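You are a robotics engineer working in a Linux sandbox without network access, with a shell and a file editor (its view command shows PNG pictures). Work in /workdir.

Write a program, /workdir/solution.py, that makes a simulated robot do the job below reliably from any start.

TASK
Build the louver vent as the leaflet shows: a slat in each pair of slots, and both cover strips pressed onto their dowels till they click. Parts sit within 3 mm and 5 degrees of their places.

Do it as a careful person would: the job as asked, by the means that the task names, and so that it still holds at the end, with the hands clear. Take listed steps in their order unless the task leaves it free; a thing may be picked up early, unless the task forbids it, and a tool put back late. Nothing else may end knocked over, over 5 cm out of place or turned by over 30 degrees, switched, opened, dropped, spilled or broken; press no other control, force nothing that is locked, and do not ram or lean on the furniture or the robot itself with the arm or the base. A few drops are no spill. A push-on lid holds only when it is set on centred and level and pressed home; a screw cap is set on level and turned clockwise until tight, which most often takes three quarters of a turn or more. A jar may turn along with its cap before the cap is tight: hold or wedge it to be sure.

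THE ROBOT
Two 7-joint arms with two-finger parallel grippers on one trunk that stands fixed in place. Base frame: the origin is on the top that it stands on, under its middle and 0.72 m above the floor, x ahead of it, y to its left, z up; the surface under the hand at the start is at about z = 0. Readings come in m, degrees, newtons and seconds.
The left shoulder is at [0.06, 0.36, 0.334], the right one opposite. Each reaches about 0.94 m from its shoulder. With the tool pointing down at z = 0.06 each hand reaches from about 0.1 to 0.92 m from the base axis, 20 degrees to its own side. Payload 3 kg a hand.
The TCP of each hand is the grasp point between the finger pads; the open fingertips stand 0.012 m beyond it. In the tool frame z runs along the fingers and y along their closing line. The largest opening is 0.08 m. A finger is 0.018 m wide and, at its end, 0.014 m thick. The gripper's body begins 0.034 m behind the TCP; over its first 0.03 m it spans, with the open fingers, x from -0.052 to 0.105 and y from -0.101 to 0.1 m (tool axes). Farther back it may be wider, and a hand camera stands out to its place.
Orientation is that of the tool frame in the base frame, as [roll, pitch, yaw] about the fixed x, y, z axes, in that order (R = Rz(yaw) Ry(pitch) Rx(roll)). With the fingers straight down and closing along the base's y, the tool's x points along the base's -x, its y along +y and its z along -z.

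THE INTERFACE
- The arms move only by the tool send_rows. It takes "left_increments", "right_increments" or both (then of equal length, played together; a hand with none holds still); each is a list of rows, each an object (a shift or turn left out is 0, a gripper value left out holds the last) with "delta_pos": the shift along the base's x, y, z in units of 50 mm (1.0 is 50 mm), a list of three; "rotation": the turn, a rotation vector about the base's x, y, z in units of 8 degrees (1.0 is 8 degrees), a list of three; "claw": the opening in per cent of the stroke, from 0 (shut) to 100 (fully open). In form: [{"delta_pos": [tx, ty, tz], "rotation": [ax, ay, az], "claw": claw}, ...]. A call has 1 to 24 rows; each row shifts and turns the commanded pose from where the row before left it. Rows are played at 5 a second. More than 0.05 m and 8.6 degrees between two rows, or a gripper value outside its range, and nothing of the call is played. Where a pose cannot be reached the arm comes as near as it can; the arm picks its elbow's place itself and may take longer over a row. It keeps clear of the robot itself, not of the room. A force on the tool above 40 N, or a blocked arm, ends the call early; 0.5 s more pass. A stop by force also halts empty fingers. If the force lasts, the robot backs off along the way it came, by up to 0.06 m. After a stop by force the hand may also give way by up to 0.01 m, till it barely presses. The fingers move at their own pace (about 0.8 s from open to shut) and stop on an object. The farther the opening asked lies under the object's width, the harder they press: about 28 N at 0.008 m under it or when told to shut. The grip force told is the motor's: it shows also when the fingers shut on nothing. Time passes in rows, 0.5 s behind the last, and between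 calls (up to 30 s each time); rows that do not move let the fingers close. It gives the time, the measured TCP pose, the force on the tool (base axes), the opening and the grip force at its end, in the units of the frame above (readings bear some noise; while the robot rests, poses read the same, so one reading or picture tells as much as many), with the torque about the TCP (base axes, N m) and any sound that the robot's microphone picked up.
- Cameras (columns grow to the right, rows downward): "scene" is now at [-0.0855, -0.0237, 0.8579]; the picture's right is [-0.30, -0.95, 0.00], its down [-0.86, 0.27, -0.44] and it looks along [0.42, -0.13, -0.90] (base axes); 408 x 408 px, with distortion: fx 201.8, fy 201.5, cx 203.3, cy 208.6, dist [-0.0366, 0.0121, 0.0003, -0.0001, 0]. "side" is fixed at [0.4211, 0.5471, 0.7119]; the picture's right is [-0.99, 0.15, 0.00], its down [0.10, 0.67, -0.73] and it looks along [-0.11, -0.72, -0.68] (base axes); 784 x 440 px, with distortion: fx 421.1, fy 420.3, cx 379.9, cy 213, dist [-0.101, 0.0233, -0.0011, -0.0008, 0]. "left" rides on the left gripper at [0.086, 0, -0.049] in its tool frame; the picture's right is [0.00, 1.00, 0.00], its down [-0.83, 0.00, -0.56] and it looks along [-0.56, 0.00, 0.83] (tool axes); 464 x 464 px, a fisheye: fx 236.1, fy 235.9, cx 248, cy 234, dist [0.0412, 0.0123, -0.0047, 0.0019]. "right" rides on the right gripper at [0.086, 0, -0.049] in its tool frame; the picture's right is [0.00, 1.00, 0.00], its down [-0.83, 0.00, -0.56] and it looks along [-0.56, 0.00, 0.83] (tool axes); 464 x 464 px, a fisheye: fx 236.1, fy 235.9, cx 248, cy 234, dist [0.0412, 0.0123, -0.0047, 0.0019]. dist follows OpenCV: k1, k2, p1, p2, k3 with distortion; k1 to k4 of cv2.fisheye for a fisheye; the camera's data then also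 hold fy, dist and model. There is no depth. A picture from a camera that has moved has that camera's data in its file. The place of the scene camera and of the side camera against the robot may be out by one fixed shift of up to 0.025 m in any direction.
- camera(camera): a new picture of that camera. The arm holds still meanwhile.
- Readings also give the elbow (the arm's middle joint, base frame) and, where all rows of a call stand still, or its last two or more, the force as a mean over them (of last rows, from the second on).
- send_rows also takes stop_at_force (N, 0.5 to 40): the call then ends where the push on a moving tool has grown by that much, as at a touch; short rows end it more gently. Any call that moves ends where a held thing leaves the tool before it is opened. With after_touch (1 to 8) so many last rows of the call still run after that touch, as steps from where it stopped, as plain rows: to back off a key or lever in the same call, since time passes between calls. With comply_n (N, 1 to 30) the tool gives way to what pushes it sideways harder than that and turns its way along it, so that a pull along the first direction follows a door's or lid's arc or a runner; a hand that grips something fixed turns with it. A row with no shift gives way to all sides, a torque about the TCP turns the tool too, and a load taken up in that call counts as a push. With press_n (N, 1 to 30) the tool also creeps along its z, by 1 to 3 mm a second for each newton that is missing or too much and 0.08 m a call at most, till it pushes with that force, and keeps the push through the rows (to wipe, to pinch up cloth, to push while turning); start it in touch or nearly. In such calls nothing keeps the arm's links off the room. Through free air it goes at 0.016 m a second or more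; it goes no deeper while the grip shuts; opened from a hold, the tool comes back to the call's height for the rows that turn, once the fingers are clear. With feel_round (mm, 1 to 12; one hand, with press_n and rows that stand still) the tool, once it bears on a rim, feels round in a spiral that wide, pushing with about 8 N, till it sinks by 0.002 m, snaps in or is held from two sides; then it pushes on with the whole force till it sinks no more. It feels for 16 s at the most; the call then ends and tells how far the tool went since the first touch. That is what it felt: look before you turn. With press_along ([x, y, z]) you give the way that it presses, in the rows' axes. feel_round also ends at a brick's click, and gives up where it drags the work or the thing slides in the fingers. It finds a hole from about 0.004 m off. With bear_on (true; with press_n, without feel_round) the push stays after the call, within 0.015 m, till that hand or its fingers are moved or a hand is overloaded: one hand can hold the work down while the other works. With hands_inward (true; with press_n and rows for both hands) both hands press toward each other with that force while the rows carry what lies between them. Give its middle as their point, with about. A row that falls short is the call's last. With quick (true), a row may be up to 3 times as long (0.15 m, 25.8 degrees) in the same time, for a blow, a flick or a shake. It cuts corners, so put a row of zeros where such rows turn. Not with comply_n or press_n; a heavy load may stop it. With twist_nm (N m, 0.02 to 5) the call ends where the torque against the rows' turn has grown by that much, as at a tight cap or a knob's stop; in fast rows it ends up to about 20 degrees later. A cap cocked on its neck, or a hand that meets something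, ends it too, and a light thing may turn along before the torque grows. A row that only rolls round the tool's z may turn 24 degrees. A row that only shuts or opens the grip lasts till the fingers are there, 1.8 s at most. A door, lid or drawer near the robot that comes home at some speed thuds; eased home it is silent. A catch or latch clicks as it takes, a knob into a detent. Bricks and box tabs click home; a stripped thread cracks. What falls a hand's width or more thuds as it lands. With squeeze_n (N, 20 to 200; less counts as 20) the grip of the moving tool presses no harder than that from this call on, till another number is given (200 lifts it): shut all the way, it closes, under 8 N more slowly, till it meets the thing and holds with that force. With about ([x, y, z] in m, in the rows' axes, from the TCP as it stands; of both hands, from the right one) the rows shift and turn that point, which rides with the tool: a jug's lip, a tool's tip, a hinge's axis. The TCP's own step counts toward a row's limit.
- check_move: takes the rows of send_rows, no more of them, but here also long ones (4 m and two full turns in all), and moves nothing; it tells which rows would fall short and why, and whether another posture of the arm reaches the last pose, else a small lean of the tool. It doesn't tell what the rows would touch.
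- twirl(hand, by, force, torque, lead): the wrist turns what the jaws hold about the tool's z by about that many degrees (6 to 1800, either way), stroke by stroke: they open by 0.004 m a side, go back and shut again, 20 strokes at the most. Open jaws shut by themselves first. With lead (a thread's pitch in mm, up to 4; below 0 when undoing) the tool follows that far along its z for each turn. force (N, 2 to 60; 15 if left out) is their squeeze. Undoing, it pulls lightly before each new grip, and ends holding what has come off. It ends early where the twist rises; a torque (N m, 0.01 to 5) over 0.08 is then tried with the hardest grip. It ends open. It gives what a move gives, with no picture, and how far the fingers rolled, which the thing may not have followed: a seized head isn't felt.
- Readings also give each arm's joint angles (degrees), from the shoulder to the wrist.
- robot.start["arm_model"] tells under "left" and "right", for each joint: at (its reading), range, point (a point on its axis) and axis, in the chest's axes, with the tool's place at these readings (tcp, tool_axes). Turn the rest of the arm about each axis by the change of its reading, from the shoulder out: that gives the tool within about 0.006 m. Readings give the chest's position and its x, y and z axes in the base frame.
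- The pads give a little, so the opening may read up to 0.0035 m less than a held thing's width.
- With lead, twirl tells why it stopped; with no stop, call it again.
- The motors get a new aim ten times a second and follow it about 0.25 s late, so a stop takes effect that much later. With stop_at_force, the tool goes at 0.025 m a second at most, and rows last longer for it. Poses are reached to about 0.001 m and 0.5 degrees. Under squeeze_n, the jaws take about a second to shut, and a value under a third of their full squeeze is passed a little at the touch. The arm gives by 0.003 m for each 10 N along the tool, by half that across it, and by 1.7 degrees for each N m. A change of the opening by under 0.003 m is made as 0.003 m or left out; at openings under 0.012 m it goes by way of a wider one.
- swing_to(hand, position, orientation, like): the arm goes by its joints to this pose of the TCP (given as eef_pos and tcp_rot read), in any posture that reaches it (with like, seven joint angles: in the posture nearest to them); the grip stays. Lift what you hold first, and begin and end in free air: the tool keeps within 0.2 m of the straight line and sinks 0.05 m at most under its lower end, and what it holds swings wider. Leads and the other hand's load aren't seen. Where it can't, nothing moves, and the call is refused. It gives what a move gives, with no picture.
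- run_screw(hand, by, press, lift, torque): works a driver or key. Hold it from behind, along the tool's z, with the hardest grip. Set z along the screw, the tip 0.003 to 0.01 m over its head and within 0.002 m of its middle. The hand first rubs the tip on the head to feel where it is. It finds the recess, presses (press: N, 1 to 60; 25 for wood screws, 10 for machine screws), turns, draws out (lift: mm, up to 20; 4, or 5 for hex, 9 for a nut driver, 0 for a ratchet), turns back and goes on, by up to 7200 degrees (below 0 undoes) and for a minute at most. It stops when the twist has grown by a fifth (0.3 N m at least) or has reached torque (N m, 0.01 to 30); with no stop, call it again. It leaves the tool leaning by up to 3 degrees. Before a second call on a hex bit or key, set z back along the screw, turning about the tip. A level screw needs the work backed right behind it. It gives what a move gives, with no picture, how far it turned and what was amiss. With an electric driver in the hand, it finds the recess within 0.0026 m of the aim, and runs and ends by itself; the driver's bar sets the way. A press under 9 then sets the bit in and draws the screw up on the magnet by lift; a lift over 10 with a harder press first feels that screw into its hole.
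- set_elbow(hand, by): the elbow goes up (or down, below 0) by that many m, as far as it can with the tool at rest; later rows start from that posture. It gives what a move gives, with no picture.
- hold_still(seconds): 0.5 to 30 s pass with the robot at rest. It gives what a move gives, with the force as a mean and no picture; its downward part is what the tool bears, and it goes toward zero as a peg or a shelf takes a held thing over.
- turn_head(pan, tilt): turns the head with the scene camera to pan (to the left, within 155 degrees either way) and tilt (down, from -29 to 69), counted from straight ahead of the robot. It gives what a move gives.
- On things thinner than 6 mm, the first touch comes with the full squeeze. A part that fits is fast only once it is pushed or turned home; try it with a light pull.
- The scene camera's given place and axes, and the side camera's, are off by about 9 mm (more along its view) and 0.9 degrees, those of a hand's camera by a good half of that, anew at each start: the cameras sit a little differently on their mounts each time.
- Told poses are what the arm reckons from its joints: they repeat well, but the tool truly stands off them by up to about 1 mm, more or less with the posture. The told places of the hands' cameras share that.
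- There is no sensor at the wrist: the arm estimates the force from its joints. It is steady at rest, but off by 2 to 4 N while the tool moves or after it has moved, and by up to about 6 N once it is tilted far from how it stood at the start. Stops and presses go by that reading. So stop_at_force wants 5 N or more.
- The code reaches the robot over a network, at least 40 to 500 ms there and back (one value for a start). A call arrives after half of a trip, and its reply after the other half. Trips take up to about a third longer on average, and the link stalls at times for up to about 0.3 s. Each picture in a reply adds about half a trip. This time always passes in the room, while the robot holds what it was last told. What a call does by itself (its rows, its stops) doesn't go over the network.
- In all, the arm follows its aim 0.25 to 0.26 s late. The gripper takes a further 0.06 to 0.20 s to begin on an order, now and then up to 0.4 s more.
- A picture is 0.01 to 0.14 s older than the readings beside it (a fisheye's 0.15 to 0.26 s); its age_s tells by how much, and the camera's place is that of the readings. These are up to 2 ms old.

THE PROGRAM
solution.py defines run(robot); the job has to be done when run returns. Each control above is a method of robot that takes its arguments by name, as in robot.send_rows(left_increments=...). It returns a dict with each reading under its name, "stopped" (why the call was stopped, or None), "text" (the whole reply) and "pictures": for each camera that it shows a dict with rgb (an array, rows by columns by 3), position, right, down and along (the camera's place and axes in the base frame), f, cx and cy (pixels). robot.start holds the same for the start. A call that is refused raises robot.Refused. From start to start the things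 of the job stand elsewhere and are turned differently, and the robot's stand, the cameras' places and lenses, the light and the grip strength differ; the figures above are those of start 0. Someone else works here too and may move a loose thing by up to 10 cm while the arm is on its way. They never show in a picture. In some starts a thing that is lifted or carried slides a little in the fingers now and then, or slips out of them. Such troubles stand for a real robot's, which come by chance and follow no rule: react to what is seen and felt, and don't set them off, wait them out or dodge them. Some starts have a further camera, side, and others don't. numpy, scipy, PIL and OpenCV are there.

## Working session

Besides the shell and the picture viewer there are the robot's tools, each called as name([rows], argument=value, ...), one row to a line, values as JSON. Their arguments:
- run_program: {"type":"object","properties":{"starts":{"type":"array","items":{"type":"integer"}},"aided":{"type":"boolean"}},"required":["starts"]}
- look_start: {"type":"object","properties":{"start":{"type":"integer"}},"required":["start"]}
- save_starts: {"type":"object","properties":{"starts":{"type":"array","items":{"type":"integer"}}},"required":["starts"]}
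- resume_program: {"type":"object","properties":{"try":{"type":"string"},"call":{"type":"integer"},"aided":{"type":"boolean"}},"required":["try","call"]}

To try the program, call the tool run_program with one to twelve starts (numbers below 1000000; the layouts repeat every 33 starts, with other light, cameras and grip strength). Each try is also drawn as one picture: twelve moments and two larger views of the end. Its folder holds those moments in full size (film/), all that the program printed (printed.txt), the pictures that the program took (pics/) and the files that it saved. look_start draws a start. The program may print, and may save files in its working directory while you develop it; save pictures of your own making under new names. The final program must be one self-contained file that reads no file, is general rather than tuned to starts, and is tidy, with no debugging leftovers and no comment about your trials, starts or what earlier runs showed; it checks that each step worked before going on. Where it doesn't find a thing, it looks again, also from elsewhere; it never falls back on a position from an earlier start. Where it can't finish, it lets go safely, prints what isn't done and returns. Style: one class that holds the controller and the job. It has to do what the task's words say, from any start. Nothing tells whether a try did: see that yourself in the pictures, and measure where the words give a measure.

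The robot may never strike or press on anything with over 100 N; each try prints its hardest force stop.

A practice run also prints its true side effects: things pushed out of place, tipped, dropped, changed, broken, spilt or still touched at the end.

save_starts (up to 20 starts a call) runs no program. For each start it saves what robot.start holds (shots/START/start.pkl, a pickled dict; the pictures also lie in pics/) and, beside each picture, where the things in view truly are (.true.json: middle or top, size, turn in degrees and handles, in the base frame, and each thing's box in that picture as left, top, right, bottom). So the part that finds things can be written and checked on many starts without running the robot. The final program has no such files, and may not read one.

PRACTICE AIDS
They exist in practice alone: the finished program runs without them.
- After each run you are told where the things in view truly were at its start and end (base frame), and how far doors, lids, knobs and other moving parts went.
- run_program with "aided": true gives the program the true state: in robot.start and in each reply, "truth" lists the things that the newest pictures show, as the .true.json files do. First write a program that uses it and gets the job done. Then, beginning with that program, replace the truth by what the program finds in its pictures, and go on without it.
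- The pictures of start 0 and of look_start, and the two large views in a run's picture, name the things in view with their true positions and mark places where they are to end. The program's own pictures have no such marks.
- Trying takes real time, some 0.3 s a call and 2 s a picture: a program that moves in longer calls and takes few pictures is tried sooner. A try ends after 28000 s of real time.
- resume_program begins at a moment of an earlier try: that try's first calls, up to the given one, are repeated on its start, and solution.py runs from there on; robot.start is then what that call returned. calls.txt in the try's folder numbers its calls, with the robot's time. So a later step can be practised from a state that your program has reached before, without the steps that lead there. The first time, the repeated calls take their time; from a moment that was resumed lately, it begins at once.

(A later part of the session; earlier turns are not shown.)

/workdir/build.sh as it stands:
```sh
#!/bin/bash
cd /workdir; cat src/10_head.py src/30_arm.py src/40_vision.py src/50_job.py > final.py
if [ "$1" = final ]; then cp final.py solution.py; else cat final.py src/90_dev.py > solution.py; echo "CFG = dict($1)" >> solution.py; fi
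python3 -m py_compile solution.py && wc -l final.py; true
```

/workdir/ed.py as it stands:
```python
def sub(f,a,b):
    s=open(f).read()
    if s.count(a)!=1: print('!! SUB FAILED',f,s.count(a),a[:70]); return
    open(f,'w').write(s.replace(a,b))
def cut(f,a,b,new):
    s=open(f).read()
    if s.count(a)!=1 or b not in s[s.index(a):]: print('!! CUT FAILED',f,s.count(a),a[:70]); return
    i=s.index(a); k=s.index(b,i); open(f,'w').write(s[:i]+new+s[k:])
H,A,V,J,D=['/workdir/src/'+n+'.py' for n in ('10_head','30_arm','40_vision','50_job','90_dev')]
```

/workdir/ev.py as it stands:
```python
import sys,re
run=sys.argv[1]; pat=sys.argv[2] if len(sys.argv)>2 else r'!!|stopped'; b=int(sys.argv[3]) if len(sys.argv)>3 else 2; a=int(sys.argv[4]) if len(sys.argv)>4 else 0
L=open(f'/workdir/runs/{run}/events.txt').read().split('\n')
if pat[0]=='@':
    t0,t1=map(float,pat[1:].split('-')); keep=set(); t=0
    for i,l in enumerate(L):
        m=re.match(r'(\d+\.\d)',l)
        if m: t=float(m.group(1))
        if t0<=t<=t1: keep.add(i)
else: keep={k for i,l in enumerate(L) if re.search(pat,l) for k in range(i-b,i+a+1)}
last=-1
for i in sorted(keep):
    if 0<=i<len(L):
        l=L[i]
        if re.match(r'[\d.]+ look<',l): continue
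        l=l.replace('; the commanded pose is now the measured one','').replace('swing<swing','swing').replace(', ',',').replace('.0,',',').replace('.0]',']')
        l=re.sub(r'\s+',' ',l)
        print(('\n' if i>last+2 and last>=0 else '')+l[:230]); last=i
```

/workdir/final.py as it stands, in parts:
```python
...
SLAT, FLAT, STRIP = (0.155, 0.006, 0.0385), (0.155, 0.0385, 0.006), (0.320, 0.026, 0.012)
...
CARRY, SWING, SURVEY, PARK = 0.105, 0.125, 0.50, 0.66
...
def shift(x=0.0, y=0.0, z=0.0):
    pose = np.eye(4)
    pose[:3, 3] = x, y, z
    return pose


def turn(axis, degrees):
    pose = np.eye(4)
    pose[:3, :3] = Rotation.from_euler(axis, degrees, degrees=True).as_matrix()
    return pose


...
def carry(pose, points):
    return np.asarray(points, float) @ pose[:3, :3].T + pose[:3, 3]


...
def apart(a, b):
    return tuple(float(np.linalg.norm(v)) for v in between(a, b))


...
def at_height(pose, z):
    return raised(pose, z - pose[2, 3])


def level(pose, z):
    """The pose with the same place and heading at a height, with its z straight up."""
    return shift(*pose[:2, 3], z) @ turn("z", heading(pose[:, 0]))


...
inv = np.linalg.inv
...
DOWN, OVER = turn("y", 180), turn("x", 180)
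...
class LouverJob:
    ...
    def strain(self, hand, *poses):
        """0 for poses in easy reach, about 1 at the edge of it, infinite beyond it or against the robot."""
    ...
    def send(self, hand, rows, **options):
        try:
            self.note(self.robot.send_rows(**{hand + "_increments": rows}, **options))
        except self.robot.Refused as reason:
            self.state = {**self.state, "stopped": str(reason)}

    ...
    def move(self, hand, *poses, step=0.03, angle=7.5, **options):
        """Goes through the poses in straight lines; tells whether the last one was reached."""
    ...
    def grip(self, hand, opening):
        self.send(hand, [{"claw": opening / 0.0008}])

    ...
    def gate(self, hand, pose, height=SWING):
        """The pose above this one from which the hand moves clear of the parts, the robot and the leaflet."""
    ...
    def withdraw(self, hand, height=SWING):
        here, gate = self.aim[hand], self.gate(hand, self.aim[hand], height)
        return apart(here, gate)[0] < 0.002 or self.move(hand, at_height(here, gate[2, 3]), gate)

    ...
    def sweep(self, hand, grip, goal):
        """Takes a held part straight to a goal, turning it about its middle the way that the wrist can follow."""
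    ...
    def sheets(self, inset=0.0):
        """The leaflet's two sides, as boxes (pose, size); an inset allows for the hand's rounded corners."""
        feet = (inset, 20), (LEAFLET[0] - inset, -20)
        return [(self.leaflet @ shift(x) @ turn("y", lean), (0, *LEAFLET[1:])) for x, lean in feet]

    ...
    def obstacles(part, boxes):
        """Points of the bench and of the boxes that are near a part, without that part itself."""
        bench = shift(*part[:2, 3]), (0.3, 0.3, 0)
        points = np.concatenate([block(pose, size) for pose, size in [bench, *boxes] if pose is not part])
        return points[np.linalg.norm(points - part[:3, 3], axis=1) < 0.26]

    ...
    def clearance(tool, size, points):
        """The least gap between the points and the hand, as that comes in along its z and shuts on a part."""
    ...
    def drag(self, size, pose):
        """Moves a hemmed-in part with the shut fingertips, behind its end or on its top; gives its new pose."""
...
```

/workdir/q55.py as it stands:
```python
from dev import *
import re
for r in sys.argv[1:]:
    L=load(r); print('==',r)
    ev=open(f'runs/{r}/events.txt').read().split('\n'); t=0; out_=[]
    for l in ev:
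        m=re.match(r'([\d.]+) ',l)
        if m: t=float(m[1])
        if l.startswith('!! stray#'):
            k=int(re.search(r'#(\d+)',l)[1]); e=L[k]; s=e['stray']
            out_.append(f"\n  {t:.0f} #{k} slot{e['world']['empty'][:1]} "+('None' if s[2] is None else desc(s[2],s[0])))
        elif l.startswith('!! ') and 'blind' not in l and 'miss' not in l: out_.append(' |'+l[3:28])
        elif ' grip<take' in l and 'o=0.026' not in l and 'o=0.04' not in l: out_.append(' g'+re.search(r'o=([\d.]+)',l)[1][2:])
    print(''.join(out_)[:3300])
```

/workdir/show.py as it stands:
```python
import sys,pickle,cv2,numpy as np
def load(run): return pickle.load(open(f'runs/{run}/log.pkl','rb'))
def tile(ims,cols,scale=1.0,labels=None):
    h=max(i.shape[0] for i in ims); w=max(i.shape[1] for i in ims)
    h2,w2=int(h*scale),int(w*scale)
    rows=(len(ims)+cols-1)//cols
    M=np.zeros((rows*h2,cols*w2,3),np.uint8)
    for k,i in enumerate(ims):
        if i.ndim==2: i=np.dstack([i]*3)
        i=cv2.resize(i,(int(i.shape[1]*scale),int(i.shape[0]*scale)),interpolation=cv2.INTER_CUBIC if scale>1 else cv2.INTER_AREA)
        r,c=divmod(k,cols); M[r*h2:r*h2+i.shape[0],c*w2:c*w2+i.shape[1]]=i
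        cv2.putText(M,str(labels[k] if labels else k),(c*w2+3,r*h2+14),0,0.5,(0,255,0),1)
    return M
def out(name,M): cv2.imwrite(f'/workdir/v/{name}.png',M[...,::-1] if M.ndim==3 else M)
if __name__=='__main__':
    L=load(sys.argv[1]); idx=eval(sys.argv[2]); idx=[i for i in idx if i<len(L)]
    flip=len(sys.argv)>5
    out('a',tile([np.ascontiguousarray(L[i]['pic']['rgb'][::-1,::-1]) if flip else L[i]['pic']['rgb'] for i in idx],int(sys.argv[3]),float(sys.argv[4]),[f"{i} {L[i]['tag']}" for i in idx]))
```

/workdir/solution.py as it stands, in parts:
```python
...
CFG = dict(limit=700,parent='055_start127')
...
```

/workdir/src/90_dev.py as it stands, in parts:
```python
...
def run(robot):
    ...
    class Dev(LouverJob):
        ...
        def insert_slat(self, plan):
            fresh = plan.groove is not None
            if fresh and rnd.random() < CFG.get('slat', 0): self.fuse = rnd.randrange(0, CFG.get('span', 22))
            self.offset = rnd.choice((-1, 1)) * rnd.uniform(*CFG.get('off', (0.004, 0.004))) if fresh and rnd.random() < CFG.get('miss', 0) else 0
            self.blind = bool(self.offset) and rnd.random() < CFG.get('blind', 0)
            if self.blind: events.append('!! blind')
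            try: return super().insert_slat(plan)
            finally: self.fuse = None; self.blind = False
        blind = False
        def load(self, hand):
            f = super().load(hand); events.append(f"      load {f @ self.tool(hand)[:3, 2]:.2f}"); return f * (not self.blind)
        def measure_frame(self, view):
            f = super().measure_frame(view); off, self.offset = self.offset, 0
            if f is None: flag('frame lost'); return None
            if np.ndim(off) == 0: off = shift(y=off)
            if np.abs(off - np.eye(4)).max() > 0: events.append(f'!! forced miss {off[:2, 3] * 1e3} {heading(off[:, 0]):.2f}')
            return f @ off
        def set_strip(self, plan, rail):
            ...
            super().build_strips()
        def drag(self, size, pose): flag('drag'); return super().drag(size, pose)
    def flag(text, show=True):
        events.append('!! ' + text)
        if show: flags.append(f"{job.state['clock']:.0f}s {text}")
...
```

resume_program(try="055_start127", call=780)

```text
start 127: the program ran to its end; ended at 1226 s after 120 calls; force stops 3, the hardest at 40 N; side effects: none; picture: runs/058_start127/film.png
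truly, at the start (base frame, m): louver slat middle [0.099, 0.158, 0.031], turned -46.0 degrees; louver slat middle [0.127, 0.129, 0.031], turned -46.0 degrees; louver slat middle [0.155, 0.1, 0.031], turned -46.0 degrees; louver slat middle [0.182, 0.071, 0.031], turned -46.0 degrees; louver slat middle [0.571, -0.313, 0.031], turned -18.0 degrees; louver slat middle [0.609, -0.326, 0.031], turned -18.0 degrees; louver slat middle [0.647, -0.338, 0.031], turned -18.0 degrees; louver slat middle [0.685, -0.35, 0.031], turned -18.0 degrees; louver slat middle [0.723, -0.363, 0.031], turned -18.0 degrees; cover strip middle [0.123, -0.194, 0.006], turned 166.0 degrees; cover strip middle [0.314, -0.194, 0.006], turned -47.0 degrees; leaflet middle [0.618, 0.09, 0.133], turned -44.0 degrees; louver frame middle [0.407, -0.06, 0.023], turned -45.0 degrees; slat stand middle [0.647, -0.338, 0.012], turned 72.0 degrees; folding rule middle [0.94, -0.191, 0.017], turned -35.0 degrees
truly, at the end (base frame, m): louver slat middle [0.347, 0.0, 0.02], turned -45.0 degrees; louver slat middle [0.327, 0.02, 0.02], turned -45.0 degrees; louver slat middle [0.406, -0.059, 0.02], turned -45.0 degrees; louver slat middle [0.387, -0.039, 0.02], turned -45.0 degrees; louver slat middle [0.486, -0.138, 0.02], turned -45.0 degrees; louver slat middle [0.466, -0.119, 0.02], turned -45.0 degrees; louver slat middle [0.446, -0.099, 0.02], turned -45.0 degrees; louver slat middle [0.426, -0.079, 0.02], turned 135.0 degrees; louver slat middle [0.367, -0.02, 0.02], turned -45.0 degrees; cover strip middle [0.348, -0.118, 0.042], turned 135.0 degrees; cover strip middle [0.465, -0.001, 0.042], turned -45.0 degrees
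empty [] covers 2 forced 0
```

```bash
cd /workdir && python3 q55.py 058_start127; python3 ev.py 058_start127 'slide|!! HIT' 1 0 | cut -c1-260 | head -40; grep -n 'slide' runs/058_start127/events.txt | cut -c1-600 | grep -i -E 'stopped|limit' | head
```

```text
== 058_start127

  1062 #2 slot[8] [213.8,138.4,24.6] yaw37.4 pitch14.2 roll-2.1 g0374 g0253 g025
```

```bash
cd /workdir && cat > e82.py <<'E'
from ed import *
sub(D,'''            fresh = plan.groove is not None
''','''            fresh = plan.groove is not None
            if fresh and rnd.random() < CFG.get('hard', 0):
                U = rnd.uniform; side = np.sign(carry(inv(self.frame), plan.groove[:3, 3])[0]); kind = rnd.choice(CFG.get('kinds', 'ffssl'))
                for _ in range(60):
                    if kind == 'f': t = self.frame @ shift(side * U(0.19, 0.245), U(-0.09, 0.09)) @ turn('z', 90 + U(-12, 12))
                    if kind == 's': t = level(plan.groove, 0) @ shift(U(-0.07, 0.07), U(-0.07, 0.07)) @ turn('z', U(-25, 25))
                    if kind == 'l': t = self.leaflet @ shift(U(-0.08, 0.1), np.sign(plan.groove[1, 3] - self.frame[1, 3]) * U(0.22, 0.33)) @ turn('z', U(-90, 90))
                    ts = [at_height(t, 0.1) @ turn('z', f) @ DOWN @ turn('x', U(-12, 12)) for f in (0, 180)]
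                    t = min(ts, key=lambda t: apart(t @ inv(plan.grip), self.aim[plan.hand])[1]); g = t @ inv(plan.grip)
                    if self.strain(plan.hand, g) < math.inf and self.clearance(g, SLAT, self.obstacles(t, self.sheets())) > 0.015:
                        self.withdraw(plan.hand, CARRY); gate = self.gate(plan.hand, g, CARRY)
                        if self.sweep(plan.hand, plan.grip, gate @ plan.grip) and self.move(plan.hand, at_height(g, gate[2, 3])):
                            self.grip(plan.hand, 0.026); self.send(plan.hand, [{}, {}, {'claw': 0}]); self.drops += 1
                            events.append(f'!! put {kind}')
                        return False
''')
sub(D,'''        def drag(self, size, pose): flag('drag'); return super().drag(size, pose)
''','''        def drag(self, size, pose): flag('drag', False); return super().drag(size, pose)
        def slide(self, plan, way):
            p = self.tried[-1]; s = carry(inv(p), plan.part[:3, 3])[0]
            events.append(f"!! {plan.hand[0]} s{s * 1e3:.0f} w{way[0] * 1e3:.0f},{way[1] * 1e3:.0f}"); super().slide(plan, way)
''')
E
python3 e82.py && ./build.sh 'limit=3500,hard=0.3,seed=1'
```

```text
1520 final.py
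```

run_program(starts=[184,127,122,113,115,181,183,189])

```text
start 184: the program ran to its end; ended at 624 s after 386 calls; force stops 0; side effects: none; picture: runs/059_start184/film.png
truly, at the start (base frame, m): louver slat middle [0.509, 0.357, 0.031], turned -52.0 degrees; louver slat middle [0.534, 0.325, 0.031], turned -52.0 degrees; louver slat middle [0.558, 0.293, 0.031], turned -52.0 degrees; louver slat middle [0.583, 0.261, 0.031], turned -52.0 degrees; louver slat middle [0.437, -0.292, 0.031], turned -112.0 degrees; louver slat middle [0.422, -0.329, 0.031], turned -112.0 degrees; louver slat middle [0.407, -0.366, 0.031], turned -112.0 degrees; louver slat middle [0.392, -0.403, 0.031], turned -112.0 degrees; louver slat middle [0.378, -0.44, 0.031], turned -112.0 degrees; cover strip middle [0.148, 0.057, 0.006], turned 94.0 degrees; cover strip middle [0.276, 0.035, 0.006], turned 85.0 degrees; slat stand middle [0.407, -0.366, 0.012], turned -22.0 degrees; leaflet middle [0.701, -0.045, 0.133], turned -86.0 degrees; slat stand middle [0.546, 0.309, 0.012], turned 38.0 degrees; louver frame middle [0.445, -0.03, 0.023], turned -90.0 degrees; folding rule middle [0.73, -0.5, 0.017], turned -80.0 degrees
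truly, at the end (base frame, m): louver slat middle [0.446, -0.001, 0.02], turned -90.0 degrees; louver slat middle [0.446, -0.029, 0.02], turned -90.0 degrees; louver slat middle [0.446, -0.057, 0.02], turned -90.0 degrees; louver slat middle [0.446, 0.027, 0.02], turned -90.0 degrees; louver slat middle [0.446, -0.141, 0.02], turned -90.0 degrees; louver slat middle [0.446, -0.113, 0.02], turned -90.0 degrees; louver slat middle [0.446, -0.085, 0.02], turned -90.0 degrees; louver slat middle [0.446, 0.055, 0.02], turned -90.0 degrees; louver slat middle [0.446, 0.083, 0.02], turned -90.0 degrees; cover strip middle [0.363, -0.029, 0.042], turned 90.0 degrees; cover strip middle [0.529, -0.029, 0.042], turned 90.0 degrees
empty [] covers 2 forced 0

start 127: the program ran to its end; ended at 595 s after 451 calls; force stops 1, the hardest at 40 N; side effects: none; picture: runs/059_start127/film.png
truly, at the start (base frame, m): louver slat middle [0.099, 0.158, 0.031], turned -46.0 degrees; louver slat middle [0.127, 0.129, 0.031], turned -46.0 degrees; louver slat middle [0.155, 0.1, 0.031], turned -46.0 degrees; louver slat middle [0.182, 0.071, 0.031], turned -46.0 degrees; louver slat middle [0.571, -0.313, 0.031], turned -18.0 degrees; louver slat middle [0.609, -0.326, 0.031], turned -18.0 degrees; louver slat middle [0.647, -0.338, 0.031], turned -18.0 degrees; louver slat middle [0.685, -0.35, 0.031], turned -18.0 degrees; louver slat middle [0.723, -0.363, 0.031], turned -18.0 degrees; cover strip middle [0.123, -0.194, 0.006], turned 166.0 degrees; cover strip middle [0.314, -0.194, 0.006], turned -47.0 degrees; leaflet middle [0.618, 0.09, 0.133], turned -44.0 degrees; louver frame middle [0.407, -0.06, 0.023], turned -45.0 degrees; slat stand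 middle [0.647, -0.338, 0.012], turned 72.0 degrees; folding rule middle [0.94, -0.191, 0.017], turned -35.0 degrees
truly, at the end (base frame, m): louver slat middle [0.327, 0.02, 0.02], turned -45.0 degrees; louver slat middle [0.367, -0.02, 0.02], turned -45.0 degrees; louver slat middle [0.386, -0.04, 0.02], turned -45.0 degrees; louver slat middle [0.406, -0.059, 0.02], turned -45.0 degrees; louver slat middle [0.485, -0.139, 0.02], turned -45.0 degrees; louver slat middle [0.466, -0.119, 0.02], turned -45.0 degrees; louver slat middle [0.446, -0.099, 0.02], turned 135.0 degrees; louver slat middle [0.426, -0.079, 0.02], turned -45.0 degrees; louver slat middle [0.347, 0.0, 0.02], turned -45.0 degrees; cover strip middle [0.348, -0.118, 0.042], turned 135.0 degrees; cover strip middle [0.465, -0.001, 0.042], turned -45.0 degrees
empty [] covers 2 forced 1 137s insert_slat x; 181s hand_over x; 588s HIT bear<press_strip<build_strips

start 122: the program ran to its end; ended at 1160 s after 672 calls; force stops 3, the hardest at 40 N; side effects: none; picture: runs/059_start122/film.png
truly, at the start (base frame, m): louver slat middle [0.449, 0.447, 0.031], turned -81.0 degrees; louver slat middle [0.455, 0.408, 0.031], turned -81.0 degrees; louver slat middle [0.461, 0.368, 0.031], turned -81.0 degrees; louver slat middle [0.468, 0.329, 0.031], turned -81.0 degrees; louver slat middle [0.552, -0.279, 0.031], turned -116.0 degrees; louver slat middle [0.535, -0.315, 0.031], turned -116.0 degrees; louver slat middle [0.518, -0.351, 0.031], turned -116.0 degrees; louver slat middle [0.5, -0.387, 0.031], turned -116.0 degrees; louver slat middle [0.483, -0.423, 0.031], turned -116.0 degrees; cover strip middle [0.12, 0.001, 0.006], turned -79.0 degrees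; cover strip middle [0.275, 0.091, 0.006], turned -90.0 degrees; slat stand middle [0.518, -0.351, 0.012], turned -26.0 degrees; leaflet middle [0.701, 0.081, 0.133], turned -83.0 degrees; folding rule middle [0.73, -0.45, 0.017], turned -80.0 degrees; louver frame middle [0.445, 0.02, 0.023], turned -90.0 degrees; slat stand middle [0.458, 0.388, 0.012], turned 9.0 degrees
truly, at the end (base frame, m): louver slat middle [0.445, 0.105, 0.02], turned -90.0 degrees; louver slat middle [0.446, 0.077, 0.02], turned -90.0 degrees; louver slat middle [0.445, 0.049, 0.02], turned -90.0 degrees; louver slat middle [0.445, 0.021, 0.02], turned -90.0 degrees; louver slat middle [0.446, -0.091, 0.02], turned -90.0 degrees; louver slat middle [0.446, -0.063, 0.02], turned -90.0 degrees; louver slat middle [0.446, -0.035, 0.02], turned -90.0 degrees; louver slat middle [0.445, -0.007, 0.02], turned -90.0 degrees; louver slat middle [0.445, 0.133, 0.02], turned -90.0 degrees; cover strip middle [0.363, 0.021, 0.042], turned 90.0 degrees; cover strip middle [0.529, 0.021, 0.042], turned -90.0 degrees
empty [] covers 2 forced 3 205s insert_slat x; 262s HIT grip<take<fetch; 265s take x; 324s HIT grip<take<fetch; 327s take x; 514s insert_slat x; 730s insert_slat x; 782s HIT move<take<fetch

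start 113: the program ran to its end; ended at 738 s after 533 calls; force stops 0; side effects: none; picture: runs/059_start113/film.png
truly, at the start (base frame, m): louver slat middle [0.32, 0.319, 0.031], turned -50.0 degrees; louver slat middle [0.346, 0.288, 0.031], turned -50.0 degrees; louver slat middle [0.371, 0.258, 0.031], turned -50.0 degrees; louver slat middle [0.397, 0.227, 0.031], turned -50.0 degrees; louver slat middle [0.404, -0.386, 0.031], turned -112.0 degrees; louver slat middle [0.389, -0.423, 0.031], turned -112.0 degrees; louver slat middle [0.374, -0.46, 0.031], turned -112.0 degrees; louver slat middle [0.359, -0.497, 0.031], turned -112.0 degrees; louver slat middle [0.344, -0.534, 0.031], turned -112.0 degrees; cover strip middle [0.13, -0.061, 0.006], turned 68.0 degrees; cover strip middle [0.264, -0.13, 0.006], turned -88.0 degrees; leaflet middle [0.71, -0.051, 0.133], turned -95.0 degrees; slat stand middle [0.374, -0.46, 0.012], turned -22.0 degrees; louver frame middle [0.445, -0.08, 0.023], turned -90.0 degrees; folding rule middle [0.73, -0.55, 0.017], turned -80.0 degrees; slat stand middle [0.359, 0.273, 0.012], turned 40.0 degrees
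truly, at the end (base frame, m): louver slat middle [0.445, -0.079, 0.02], turned -90.0 degrees; louver slat middle [0.445, -0.107, 0.02], turned -90.0 degrees; louver slat middle [0.445, -0.135, 0.02], turned -90.0 degrees; louver slat middle [0.445, -0.163, 0.02], turned -90.0 degrees; louver slat middle [0.445, -0.191, 0.02], turned -90.0 degrees; louver slat middle [0.445, -0.051, 0.02], turned 90.0 degrees; louver slat middle [0.445, -0.023, 0.02], turned -90.0 degrees; louver slat middle [0.445, 0.005, 0.02], turned -90.0 degrees; louver slat middle [0.445, 0.033, 0.02], turned 90.0 degrees; cover strip middle [0.362, -0.079, 0.042], turned 90.0 degrees; cover strip middle [0.528, -0.079, 0.042], turned -90.0 degrees
empty [] covers 2 forced 2 272s insert_slat x; 507s insert_slat x

start 115: the program ran to its end; ended at 844 s after 573 calls; force stops 1, the hardest at 40 N; side effects: none; picture: runs/059_start115/film.png
truly, at the start (base frame, m): louver slat middle [0.333, 0.329, 0.031], turned -90.0 degrees; louver slat middle [0.333, 0.289, 0.031], turned -90.0 degrees; louver slat middle [0.332, 0.249, 0.031], turned -90.0 degrees; louver slat middle [0.332, 0.209, 0.031], turned -90.0 degrees; louver slat middle [0.479, -0.369, 0.031], turned -64.0 degrees; louver slat middle [0.496, -0.405, 0.031], turned -64.0 degrees; louver slat middle [0.514, -0.441, 0.031], turned -64.0 degrees; louver slat middle [0.532, -0.477, 0.031], turned -64.0 degrees; louver slat middle [0.549, -0.513, 0.031], turned -64.0 degrees; cover strip middle [0.235, -0.216, 0.006], turned 81.0 degrees; cover strip middle [0.079, -0.085, 0.006], turned 87.0 degrees; leaflet middle [0.704, -0.074, 0.133], turned -93.0 degrees; louver frame middle [0.445, -0.08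, 0.023], turned -90.0 degrees; slat stand middle [0.514, -0.441, 0.012], turned 26.0 degrees; folding rule middle [0.73, -0.55, 0.017], turned -80.0 degrees; slat stand middle [0.332, 0.269, 0.012], turned 0.0 degrees
truly, at the end (base frame, m): louver slat middle [0.445, -0.051, 0.02], turned -90.0 degrees; louver slat middle [0.445, -0.079, 0.02], turned -90.0 degrees; louver slat middle [0.445, -0.107, 0.02], turned -90.0 degrees; louver slat middle [0.445, -0.135, 0.02], turned -90.0 degrees; louver slat middle [0.445, 0.005, 0.02], turned -90.0 degrees; louver slat middle [0.445, 0.033, 0.02], turned 90.0 degrees; louver slat middle [0.445, -0.023, 0.02], turned -90.0 degrees; louver slat middle [0.445, -0.191, 0.02], turned -90.0 degrees; louver slat middle [0.445, -0.163, 0.02], turned -90.0 degrees; cover strip middle [0.528, -0.079, 0.042], turned 90.0 degrees; cover strip middle [0.362, -0.079, 0.042], turned -90.0 degrees
empty [] covers 2 forced 2 87s insert_slat x; 174s HIT grip<take<fetch; 176s take x; 559s insert_slat x; 651s insert_slat x

start 181: the program ran to its end; ended at 820 s after 601 calls; force stops 0; side effects: none; picture: runs/059_start181/film.png
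truly, at the start (base frame, m): louver slat middle [0.333, 0.328, 0.031], turned -90.0 degrees; louver slat middle [0.333, 0.288, 0.031], turned -90.0 degrees; louver slat middle [0.332, 0.248, 0.031], turned -90.0 degrees; louver slat middle [0.332, 0.208, 0.031], turned -90.0 degrees; louver slat middle [0.478, -0.369, 0.031], turned -64.0 degrees; louver slat middle [0.496, -0.405, 0.031], turned -64.0 degrees; louver slat middle [0.514, -0.441, 0.031], turned -64.0 degrees; louver slat middle [0.531, -0.477, 0.031], turned -64.0 degrees; louver slat middle [0.549, -0.513, 0.031], turned -64.0 degrees; cover strip middle [0.234, -0.216, 0.006], turned 81.0 degrees; cover strip middle [0.079, -0.085, 0.006], turned 87.0 degrees; leaflet middle [0.704, -0.074, 0.133], turned -93.0 degrees; slat stand middle [0.514, -0.441, 0.012], turned 26.0 degrees; louver frame middle [0.445, -0.08, 0.023], turned -90.0 degrees
truly, at the end (base frame, m): louver slat middle [0.445, -0.023, 0.02], turned -90.0 degrees; louver slat middle [0.445, -0.051, 0.02], turned -90.0 degrees; louver slat middle [0.445, -0.079, 0.02], turned -90.0 degrees; louver slat middle [0.445, -0.107, 0.02], turned -90.0 degrees; louver slat middle [0.445, -0.135, 0.02], turned -90.0 degrees; louver slat middle [0.445, 0.033, 0.02], turned -90.0 degrees; louver slat middle [0.445, 0.005, 0.02], turned -90.0 degrees; louver slat middle [0.445, -0.163, 0.02], turned -90.0 degrees; louver slat middle [0.445, -0.191, 0.02], turned 90.0 degrees; cover strip middle [0.528, -0.079, 0.042], turned 90.0 degrees; cover strip middle [0.362, -0.079, 0.042], turned 90.0 degrees
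empty [] covers 2 forced 4 77s insert_slat x; 268s insert_slat x; 434s insert_slat x; 517s insert_slat x; 566s hand_over x; 758s locate_strip x

start 183: the program ran to its end; ended at 848 s after 562 calls; force stops 0; side effects: none; picture: runs/059_start183/film.png
truly, at the start (base frame, m): louver slat middle [0.568, 0.331, 0.031], turned -105.0 degrees; louver slat middle [0.557, 0.292, 0.031], turned -105.0 degrees; louver slat middle [0.546, 0.254, 0.031], turned -105.0 degrees; louver slat middle [0.536, 0.215, 0.031], turned -105.0 degrees; louver slat middle [0.432, -0.343, 0.031], turned -122.0 degrees; louver slat middle [0.411, -0.377, 0.031], turned -122.0 degrees; louver slat middle [0.39, -0.411, 0.031], turned -122.0 degrees; louver slat middle [0.37, -0.445, 0.031], turned -122.0 degrees; louver slat middle [0.349, -0.479, 0.031], turned -122.0 degrees; cover strip middle [0.144, 0.034, 0.006], turned 113.0 degrees; cover strip middle [0.257, -0.104, 0.006], turned -90.0 degrees; leaflet middle [0.7, -0.127, 0.133], turned -89.0 degrees; louver frame middle [0.445, -0.03, 0.023], turned -90.0 degrees; slat stand middle [0.39, -0.411, 0.012], turned -32.0 degrees; slat stand middle [0.552, 0.273, 0.012], turned -15.0 degrees; folding rule middle [0.73, -0.5, 0.017], turned -80.0 degrees
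truly, at the end (base frame, m): louver slat middle [0.445, -0.029, 0.02], turned -90.0 degrees; louver slat middle [0.445, -0.057, 0.02], turned 90.0 degrees; louver slat middle [0.445, -0.113, 0.02], turned -90.0 degrees; louver slat middle [0.445, -0.141, 0.02], turned -90.0 degrees; louver slat middle [0.445, -0.085, 0.02], turned -90.0 degrees; louver slat middle [0.445, -0.001, 0.02], turned -90.0 degrees; louver slat middle [0.445, 0.027, 0.02], turned -90.0 degrees; louver slat middle [0.445, 0.055, 0.02], turned -90.0 degrees; louver slat middle [0.445, 0.083, 0.02], turned 90.0 degrees; cover strip middle [0.362, -0.029, 0.042], turned 90.0 degrees; cover strip middle [0.528, -0.029, 0.042], turned -90.0 degrees
empty [] covers 2 forced 2 216s insert_slat x; 505s insert_slat x

start 189: the program ran to its end; ended at 888 s after 618 calls; force stops 2, the hardest at 40 N; side effects: none; picture: runs/059_start189/film.png
truly, at the start (base frame, m): louver slat middle [0.575, 0.391, 0.031], turned -120.0 degrees; louver slat middle [0.555, 0.357, 0.031], turned -120.0 degrees; louver slat middle [0.535, 0.322, 0.031], turned -120.0 degrees; louver slat middle [0.515, 0.288, 0.031], turned -120.0 degrees; louver slat middle [0.344, -0.278, 0.031], turned -83.0 degrees; louver slat middle [0.349, -0.318, 0.031], turned -83.0 degrees; louver slat middle [0.354, -0.358, 0.031], turned -83.0 degrees; louver slat middle [0.359, -0.397, 0.031], turned -83.0 degrees; louver slat middle [0.364, -0.437, 0.031], turned -83.0 degrees; cover strip middle [0.149, 0.096, 0.006], turned -106.0 degrees; cover strip middle [0.255, -0.024, 0.006], turned -87.0 degrees; leaflet middle [0.692, -0.075, 0.133], turned -89.0 degrees; slat stand middle [0.354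, -0.358, 0.012], turned 7.0 degrees; slat stand middle [0.545, 0.34, 0.012], turned -30.0 degrees; louver frame middle [0.445, -0.03, 0.023], turned -90.0 degrees; folding rule middle [0.73, -0.5, 0.017], turned -80.0 degrees
truly, at the end (base frame, m): louver slat middle [0.446, 0.027, 0.02], turned -90.0 degrees; louver slat middle [0.445, -0.001, 0.02], turned -90.0 degrees; louver slat middle [0.446, -0.029, 0.02], turned -90.0 degrees; louver slat middle [0.445, -0.057, 0.02], turned -90.0 degrees; louver slat middle [0.446, -0.141, 0.02], turned -90.0 degrees; louver slat middle [0.445, -0.113, 0.02], turned -90.0 degrees; louver slat middle [0.446, -0.085, 0.02], turned -90.0 degrees; louver slat middle [0.445, 0.083, 0.02], turned -90.0 degrees; louver slat middle [0.445, 0.055, 0.02], turned 90.0 degrees; cover strip middle [0.528, -0.029, 0.042], turned -90.0 degrees; cover strip middle [0.362, -0.029, 0.042], turned -90.0 degrees
empty [] covers 2 forced 1 227s SLIP; 227s sweep x; 227s insert_slat x; 387s HIT bear<slide<drag; 425s HIT move<take<fetch; 571s insert_slat x; 704s locate_strip x; 817s SLIP
```

```bash
cd /workdir && python3 q55.py 059_start127 059_start122 059_start113 059_start115 059_start181 059_start183 059_start189 | sed 's/ g005[0-9]//g; s/|insert_slat x//g' | cut -c1-140; for r in 122 115 189; do python3 ev.py 059_start$r '!! HIT' 2 0 | cut -c1-175; done
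```

```text
== 059_start127
 |put l 
  156 #21 slot[2] [698.1,-210.9,3.0] yaw54.2 pitch0.0 roll0.0 g0374 |hand_over x
  207 #25 slot[2] [343.5,-122.8,39.0] yaw-44.5 pitch0.0 roll0.0 g0374 g025 g025 |HIT bear<press_strip<buil
== 059_start122
 |put f 
  231 #23 slot[2] [528.1,-209.2,3.0] yaw9.5 pitch0.0 roll0.0 |HIT grip<take<fetch |take x
  295 #27 slot[2] [527.8,-209.8,3.0] yaw9.4 pitch0.0 roll0.0 |HIT grip<take<fetch |take x
  356 #31 slot[2] [528.3,-210.0,3.0] yaw9.7 pitch0.0 roll0.0 |drag |r s-98 w-89,-15
  408 #35 slot[2] [481.5,-217.9,3.0] yaw9.7 pitch0.0 roll0.0 g0372 |put l 
  540 #43 slot[3] [608.1,-199.0,3.0] yaw-78.9 pitch0.0 roll0.0 g0372 |put l 
  755 #57 slot[6] [573.8,357.1,3.0] yaw-58.9 pitch0.0 roll0.0 |HIT move<take<fetch g0372 |hand_over x
  820 #61 slot[6] [358.3,19.0,39.0] yaw90.0 pitch0.0 roll0.0 g0376 g0252 |take x g0252
== 059_start113
 |put f 
  290 #31 slot[5] [396.5,-307.7,3.0] yaw1.0 pitch0.0 roll0.0 |drag |l s0 w-39,-23
  330 #35 slot[5] [365.3,-327.9,3.0] yaw1.0 pitch0.0 roll0.0 g0373 |put f 
  525 #50 slot[8] [397.4,-313.5,3.0] yaw2.4 pitch0.0 roll0.0 |drag |l s0 w-38,-24
  565 #54 slot[8] [370.3,-332.8,3.0] yaw2.1 pitch0.0 roll0.0 g0373 g0252 g0252
== 059_start115
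 |put f 
  107 #16 slot[0] [413.5,-311.4,3.0] yaw-0.5 pitch0.0 roll0.0 |drag |l s0 w-39,-22
  148 #20 slot[0] [386.5,-327.8,3.0] yaw-0.4 pitch0.0 roll0.0 g0373 |HIT grip<take<fetch |take x
  197 #24 slot[0] [386.4,-328.3,3.0] yaw-0.4 pitch0.0 roll0.0 g0373 |put l 
  582 #53 slot[8] [532.5,-336.5,28.2] yaw66.1 pitch3.7 roll7.2 g0374 
  680 #60 slot[8] [358.6,-80.5,55.3] yaw-89.8 pitch0.2 roll-89.7 g0252 g0252
== 059_start181
 |put s 
  98 #16 slot[0] [481.4,-540.5,23.3] yaw18.6 pitch-13.7 roll1.0 g0374 |put s 
  282 #31 slot[3] [279.6,154.2,3.0] yaw10.6 pitch0.0 roll0.0 g0374 |put f 
  453 #45 slot[6] [474.3,135.6,19.8] yaw-3.3 pitch0.5 roll-89.2 |put l 
  541 #52 slot[7] [518.6,-344.1,29.4] yaw29.1 pitch0.6 roll0.6 g0374 |hand_over x
  591 #56 slot[7] [357.2,-80.3,39.0] yaw-89.9 pitch0.0 roll0.0 g0376 g0252 |locate_strip x g0252
== 059_start183
 |put s 
  238 #25 slot[3] [530.4,279.2,28.9] yaw-23.1 pitch0.7 roll-0.7 g0374 |put f 
  529 #45 slot[8] [492.6,-261.0,3.0] yaw-3.6 pitch0.0 roll0.0 |drag |l s0 w-40,-20
  580 #49 slot[8] [478.7,-269.3,3.0] yaw-4.5 pitch0.0 roll0.0 |drag |l s-97 w45,-4
  627 #53 slot[8] [485.2,-269.7,3.0] yaw-4.7 pitch0.0 roll0.0 |drag |r s0 w-81,-39
  669 #57 slot[8] [454.6,-286.7,3.0] yaw-4.8 pitch0.0 roll0.0 g0373 g0251 g0251
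== 059_start189
 |SLIP |sweep x 
  249 #28 slot[4] [442.6,195.7,3.0] yaw0.2 pitch0.0 roll0.0 |drag |r s0 w-23,39
  297 #32 slot[4] [439.4,202.6,3.0] yaw0.4 pitch0.0 roll0.0 |drag |l s-0 w-39,22
  336 #36 slot[4] [430.1,207.8,3.0] yaw0.2 pitch0.0 roll0.0 |drag |l s-97 w-90,-0
  368 #40 slot[4] [429.9,208.3,3.0] yaw0.5 pitch0.0 roll0.0 |drag |l s0 w-46,78 |HIT bear<slide<drag
  404 #44 slot[4] [419.1,231.5,3.0] yaw-0.0 pitch0.0 roll0.0 |HIT move<take<fetch g0373 |put s 
  589 #59 slot[7] [402.9,-417.9,29.1] yaw10.1 pitch-0.6 roll-1.2 g0373 |locate_strip x g0251 |drag |l s180 w2,45 g0252 |SLIP
  831 #77 slot[] [295.8,98.8,6.0] yaw88.5 pitch0.0 roll0.0 g0251
261.3 move<take<fetch r [593.9,-198.8,12.3] [-180,-0.2,9.7] F=[-2.6,-1.7,5.1] o=0.0467 q=[17,35,0,123,1,22,-173] 
262.5 grip<take<fetch r [594.5,-198.6,12.5] [-179.8,-0.2,9.3] F=[-0.7,-0.7,0.3] o=0.0415 q=[17,35,0,123,1,22,-173] ['stopped in row 1 (right hand): the force on the tool passe
!! HIT grip<take<fetch

322.8 move<take<fetch l [593.2,-199,12.3] [-180,-0.1,9.5] F=[1.2,1.7,5.8] o=0.0471 q=[47,68,0,58,0,54,-124] 
324.0 grip<take<fetch l [593.2,-198.8,12.4] [-179.8,0.1,9.5] F=[1.2,-0.1,2.6] o=0.043 q=[46,68,0,57,0,55,-124] ['stopped in row 1 (left hand): the force on the tool passed its
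!! HIT grip<take<fetch

779.4 move<settle<take l [579.2,347.1,31.5] [-179.9,0.2,121.2] F=[0.4,0.1,1.8] o=0.0469 q=[1,29,0,132,0,20,-58] 
781.5 move<take<fetch l [580.4,347.4,12.3] [-179.9,0.2,121.2] F=[1.5,-1.4,2.2] o=0.0469 q=[1,32,0,130,0,18,-58] ['stopped in row 5 (left hand): the force on the tool passed it
!! HIT move<take<fetch
173.2 move<take<fetch l [328.8,-327,12.2] [-180,0.1,179.6] F=[-2.2,4.1,7.4] o=0.0476 q=[68,60,1,74,-1,46,69] 
174.2 grip<take<fetch l [328.7,-327.5,12.3] [-180,0,179.6] F=[-1.6,1.4,1] o=0.0373 q=[68,60,1,74,-1,47,69] ['stopped in row 1 (left hand): the force on the tool passed its lim
!! HIT grip<take<fetch
381.4 move<slide<drag l [430.2,208,19.7] [179.9,-15.2,-179.4] F=[-0.3,1.5,1.4] o=0.0 q=[20,22,2,144,10,28,12] ["stopped in row 9 (left hand): the force on the tool changed by 
386.8 bear<slide<drag l [387.2,281.9,14] [-179.9,-15,-179.5] F=[1.6,0.9,0.4] o=0.0001 q=[14,18,0,155,10,22,4] ['stopped in row 23 (left hand): the force on the tool passed its
!! HIT bear<slide<drag

423.6 move<settle<take r [369.1,231.7,31.3] [-179.9,0.1,-179.9] F=[-1.2,0,-0.6] o=0.047 q=[61,46,1,98,-2,37,63] 
425.4 move<take<fetch r [368.9,231.8,12.5] [-179.9,0.1,-179.9] F=[-0.5,-0.1,0.4] o=0.0469 q=[61,48,1,97,-2,36,63] ['stopped in row 5 (right hand): the force on the tool passed
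!! HIT move<take<fetch
```

```bash
cd /workdir && for r in 189 183 122; do echo == $r; grep -E 'slide|^!! [lr] s' runs/059_start$r/events.txt | grep -v -E 'grip<slide|lift_off|travel<slide' | sed 's/; the commanded pose is now the measured one//; s/, /,/g; s/stopped in row \([0-9]*\) ([a-z]* hand): the force on the tool/row \1/' | cut -c1-215; done; python3 show.py 059_start189 '[25,33,37,41]' 4 0.75
```

```text
== 189
!! r s0 w-23,39
269.0 move<slide<drag r [442.2,195.6,20.1] [179.9,-15.1,-89.8] F=[0.4,0.5,0.3] o=0.0 q=[56,54,2,81,-11,58,-26] ["row 9 changed by as much as was asked; the commanded pose now lies on the row's line,as far along as t
272.1 bear<slide<drag r [419.6,234.2,14.4] [179.9,-15.1,-89.8] F=[0.5,0.0,1.0] o=0.0 q=[59,59,2,72,-11,62,-24] 
!! l s-0 w-39,22
311.5 move<slide<drag l [439.5,202.1,19.8] [-179.9,-14.9,-179.6] F=[0.6,-1.5,1.8] o=0.0 q=[20,23,2,142,10,29,12] ["row 9 changed by as much as was asked; the commanded pose now lies on the row's line,as far along as
314.5 bear<slide<drag l [400.2,225.3,19.6] [-179.9,-14.9,-179.6] F=[2.1,-0.6,4.3] o=0.0 q=[19,19,2,150,12,24,10] 
!! l s-97 w-90,-0
352.2 move<slide<drag l [527.2,207.9,13.6] [180.0,-14.9,-179.9] F=[0.0,-0.6,0.9] o=0.0 q=[17,32,0,126,7,37,11] ["row 9 changed by as much as was asked; the commanded pose now lies on the row's line,as far along as t
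353.5 bear<slide<drag l [523.1,208.3,13.7] [-180.0,-14.4,-179.8] F=[-0.2,-1.1,1.2] o=0.0 q=[17,31,0,127,7,36,11] ["row 4 changed by as much as was asked; the commanded pose now lies on the row's line,as far along as
!! l s0 w-46,78
381.4 move<slide<drag l [430.2,208.0,19.7] [179.9,-15.2,-179.4] F=[-0.3,1.5,1.4] o=0.0 q=[20,22,2,144,10,28,12] ["row 9 changed by as much as was asked; the commanded pose now lies on the row's line,as far along as 
386.8 bear<slide<drag l [387.2,281.9,14.0] [-179.9,-15.0,-179.5] F=[1.6,0.9,0.4] o=0.0001 q=[14,18,0,155,10,22,4] ['row 23 passed its limit at 40 N (the readings are from after the stop)']
!! HIT bear<slide<drag
!! l s180 w2,45
782.1 move<slide<drag l [285.8,-121.9,13.6] [-179.9,-15.0,-2.2] F=[0.9,0.3,1.8] o=0.0 q=[68,33,-4,129,-44,16,-76] ["row 9 changed by as much as was asked; the commanded pose now lies on the row's line,as far along a
785.1 bear<slide<drag l [286.5,-79.7,13.8] [179.7,-15.0,-2.1] F=[0.1,-4.0,6.7] o=0.0 q=[69,30,-9,135,-49,11,-72] 
== 183
!! l s0 w-40,-20
550.0 move<slide<drag l [492.7,-261.2,20.2] [-179.9,-15.1,-3.8] F=[0.1,0.6,1.1] o=0.0 q=[55,59,2,77,-22,37,-111] ["row 9 changed by as much as was asked; the commanded pose now lies on the row's line,as far along as
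553.1 bear<slide<drag l [452.2,-281.1,19.9] [-179.9,-15.2,-3.9] F=[3.3,1.5,5.3] o=0.0 q=[59,58,2,78,-23,38,-107] 
!! l s-97 w45,-4
599.0 move<slide<drag l [381.1,-261.8,14.2] [-179.9,-15.0,85.6] F=[0.7,-0.8,1.1] o=0.0 q=[63,60,2,70,-10,63,-25] ["row 9 changed by as much as was asked; the commanded pose now lies on the row's line,as far along as
600.7 bear<slide<drag l [393.0,-263.6,14.3] [-179.8,-14.9,85.5] F=[2.8,0.2,1.2] o=0.0 q=[62,62,2,68,-10,64,-26] ["row 5 changed by as much as was asked; the commanded pose now lies on the row's line,as far along as 
!! r s0 w-81,-39
642.6 move<slide<drag r [485.5,-269.6,20.2] [-179.9,-15.1,175.2] F=[-2.3,0.6,0.5] o=0.0 q=[11,25,0,138,8,32,9] ["row 9 changed by as much as was asked; the commanded pose now lies on the row's line,as far along as t
647.9 bear<slide<drag r [405.4,-309.0,20.1] [179.9,-15.0,175.3] F=[-0.8,3.6,4.9] o=0.0 q=[8,18,0,153,9,24,5] 
== 122
!! r s-98 w-89,-15
376.1 move<slide<drag r [624.4,-192.9,14.2] [-179.9,-15.0,99.7] F=[0.3,-0.4,0.3] o=0.0 q=[16,38,0,115,33,29,67] ["row 9 changed by as much as was asked; the commanded pose now lies on the row's line,as far along as 
379.9 bear<slide<drag r [574.6,-202.6,14.2] [179.9,-15.0,99.8] F=[-0.2,-0.8,0.6] o=0.0 q=[15,33,2,126,36,24,63] ["row 15 changed by as much as was asked; the commanded pose now lies on the row's line,as far along as
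```

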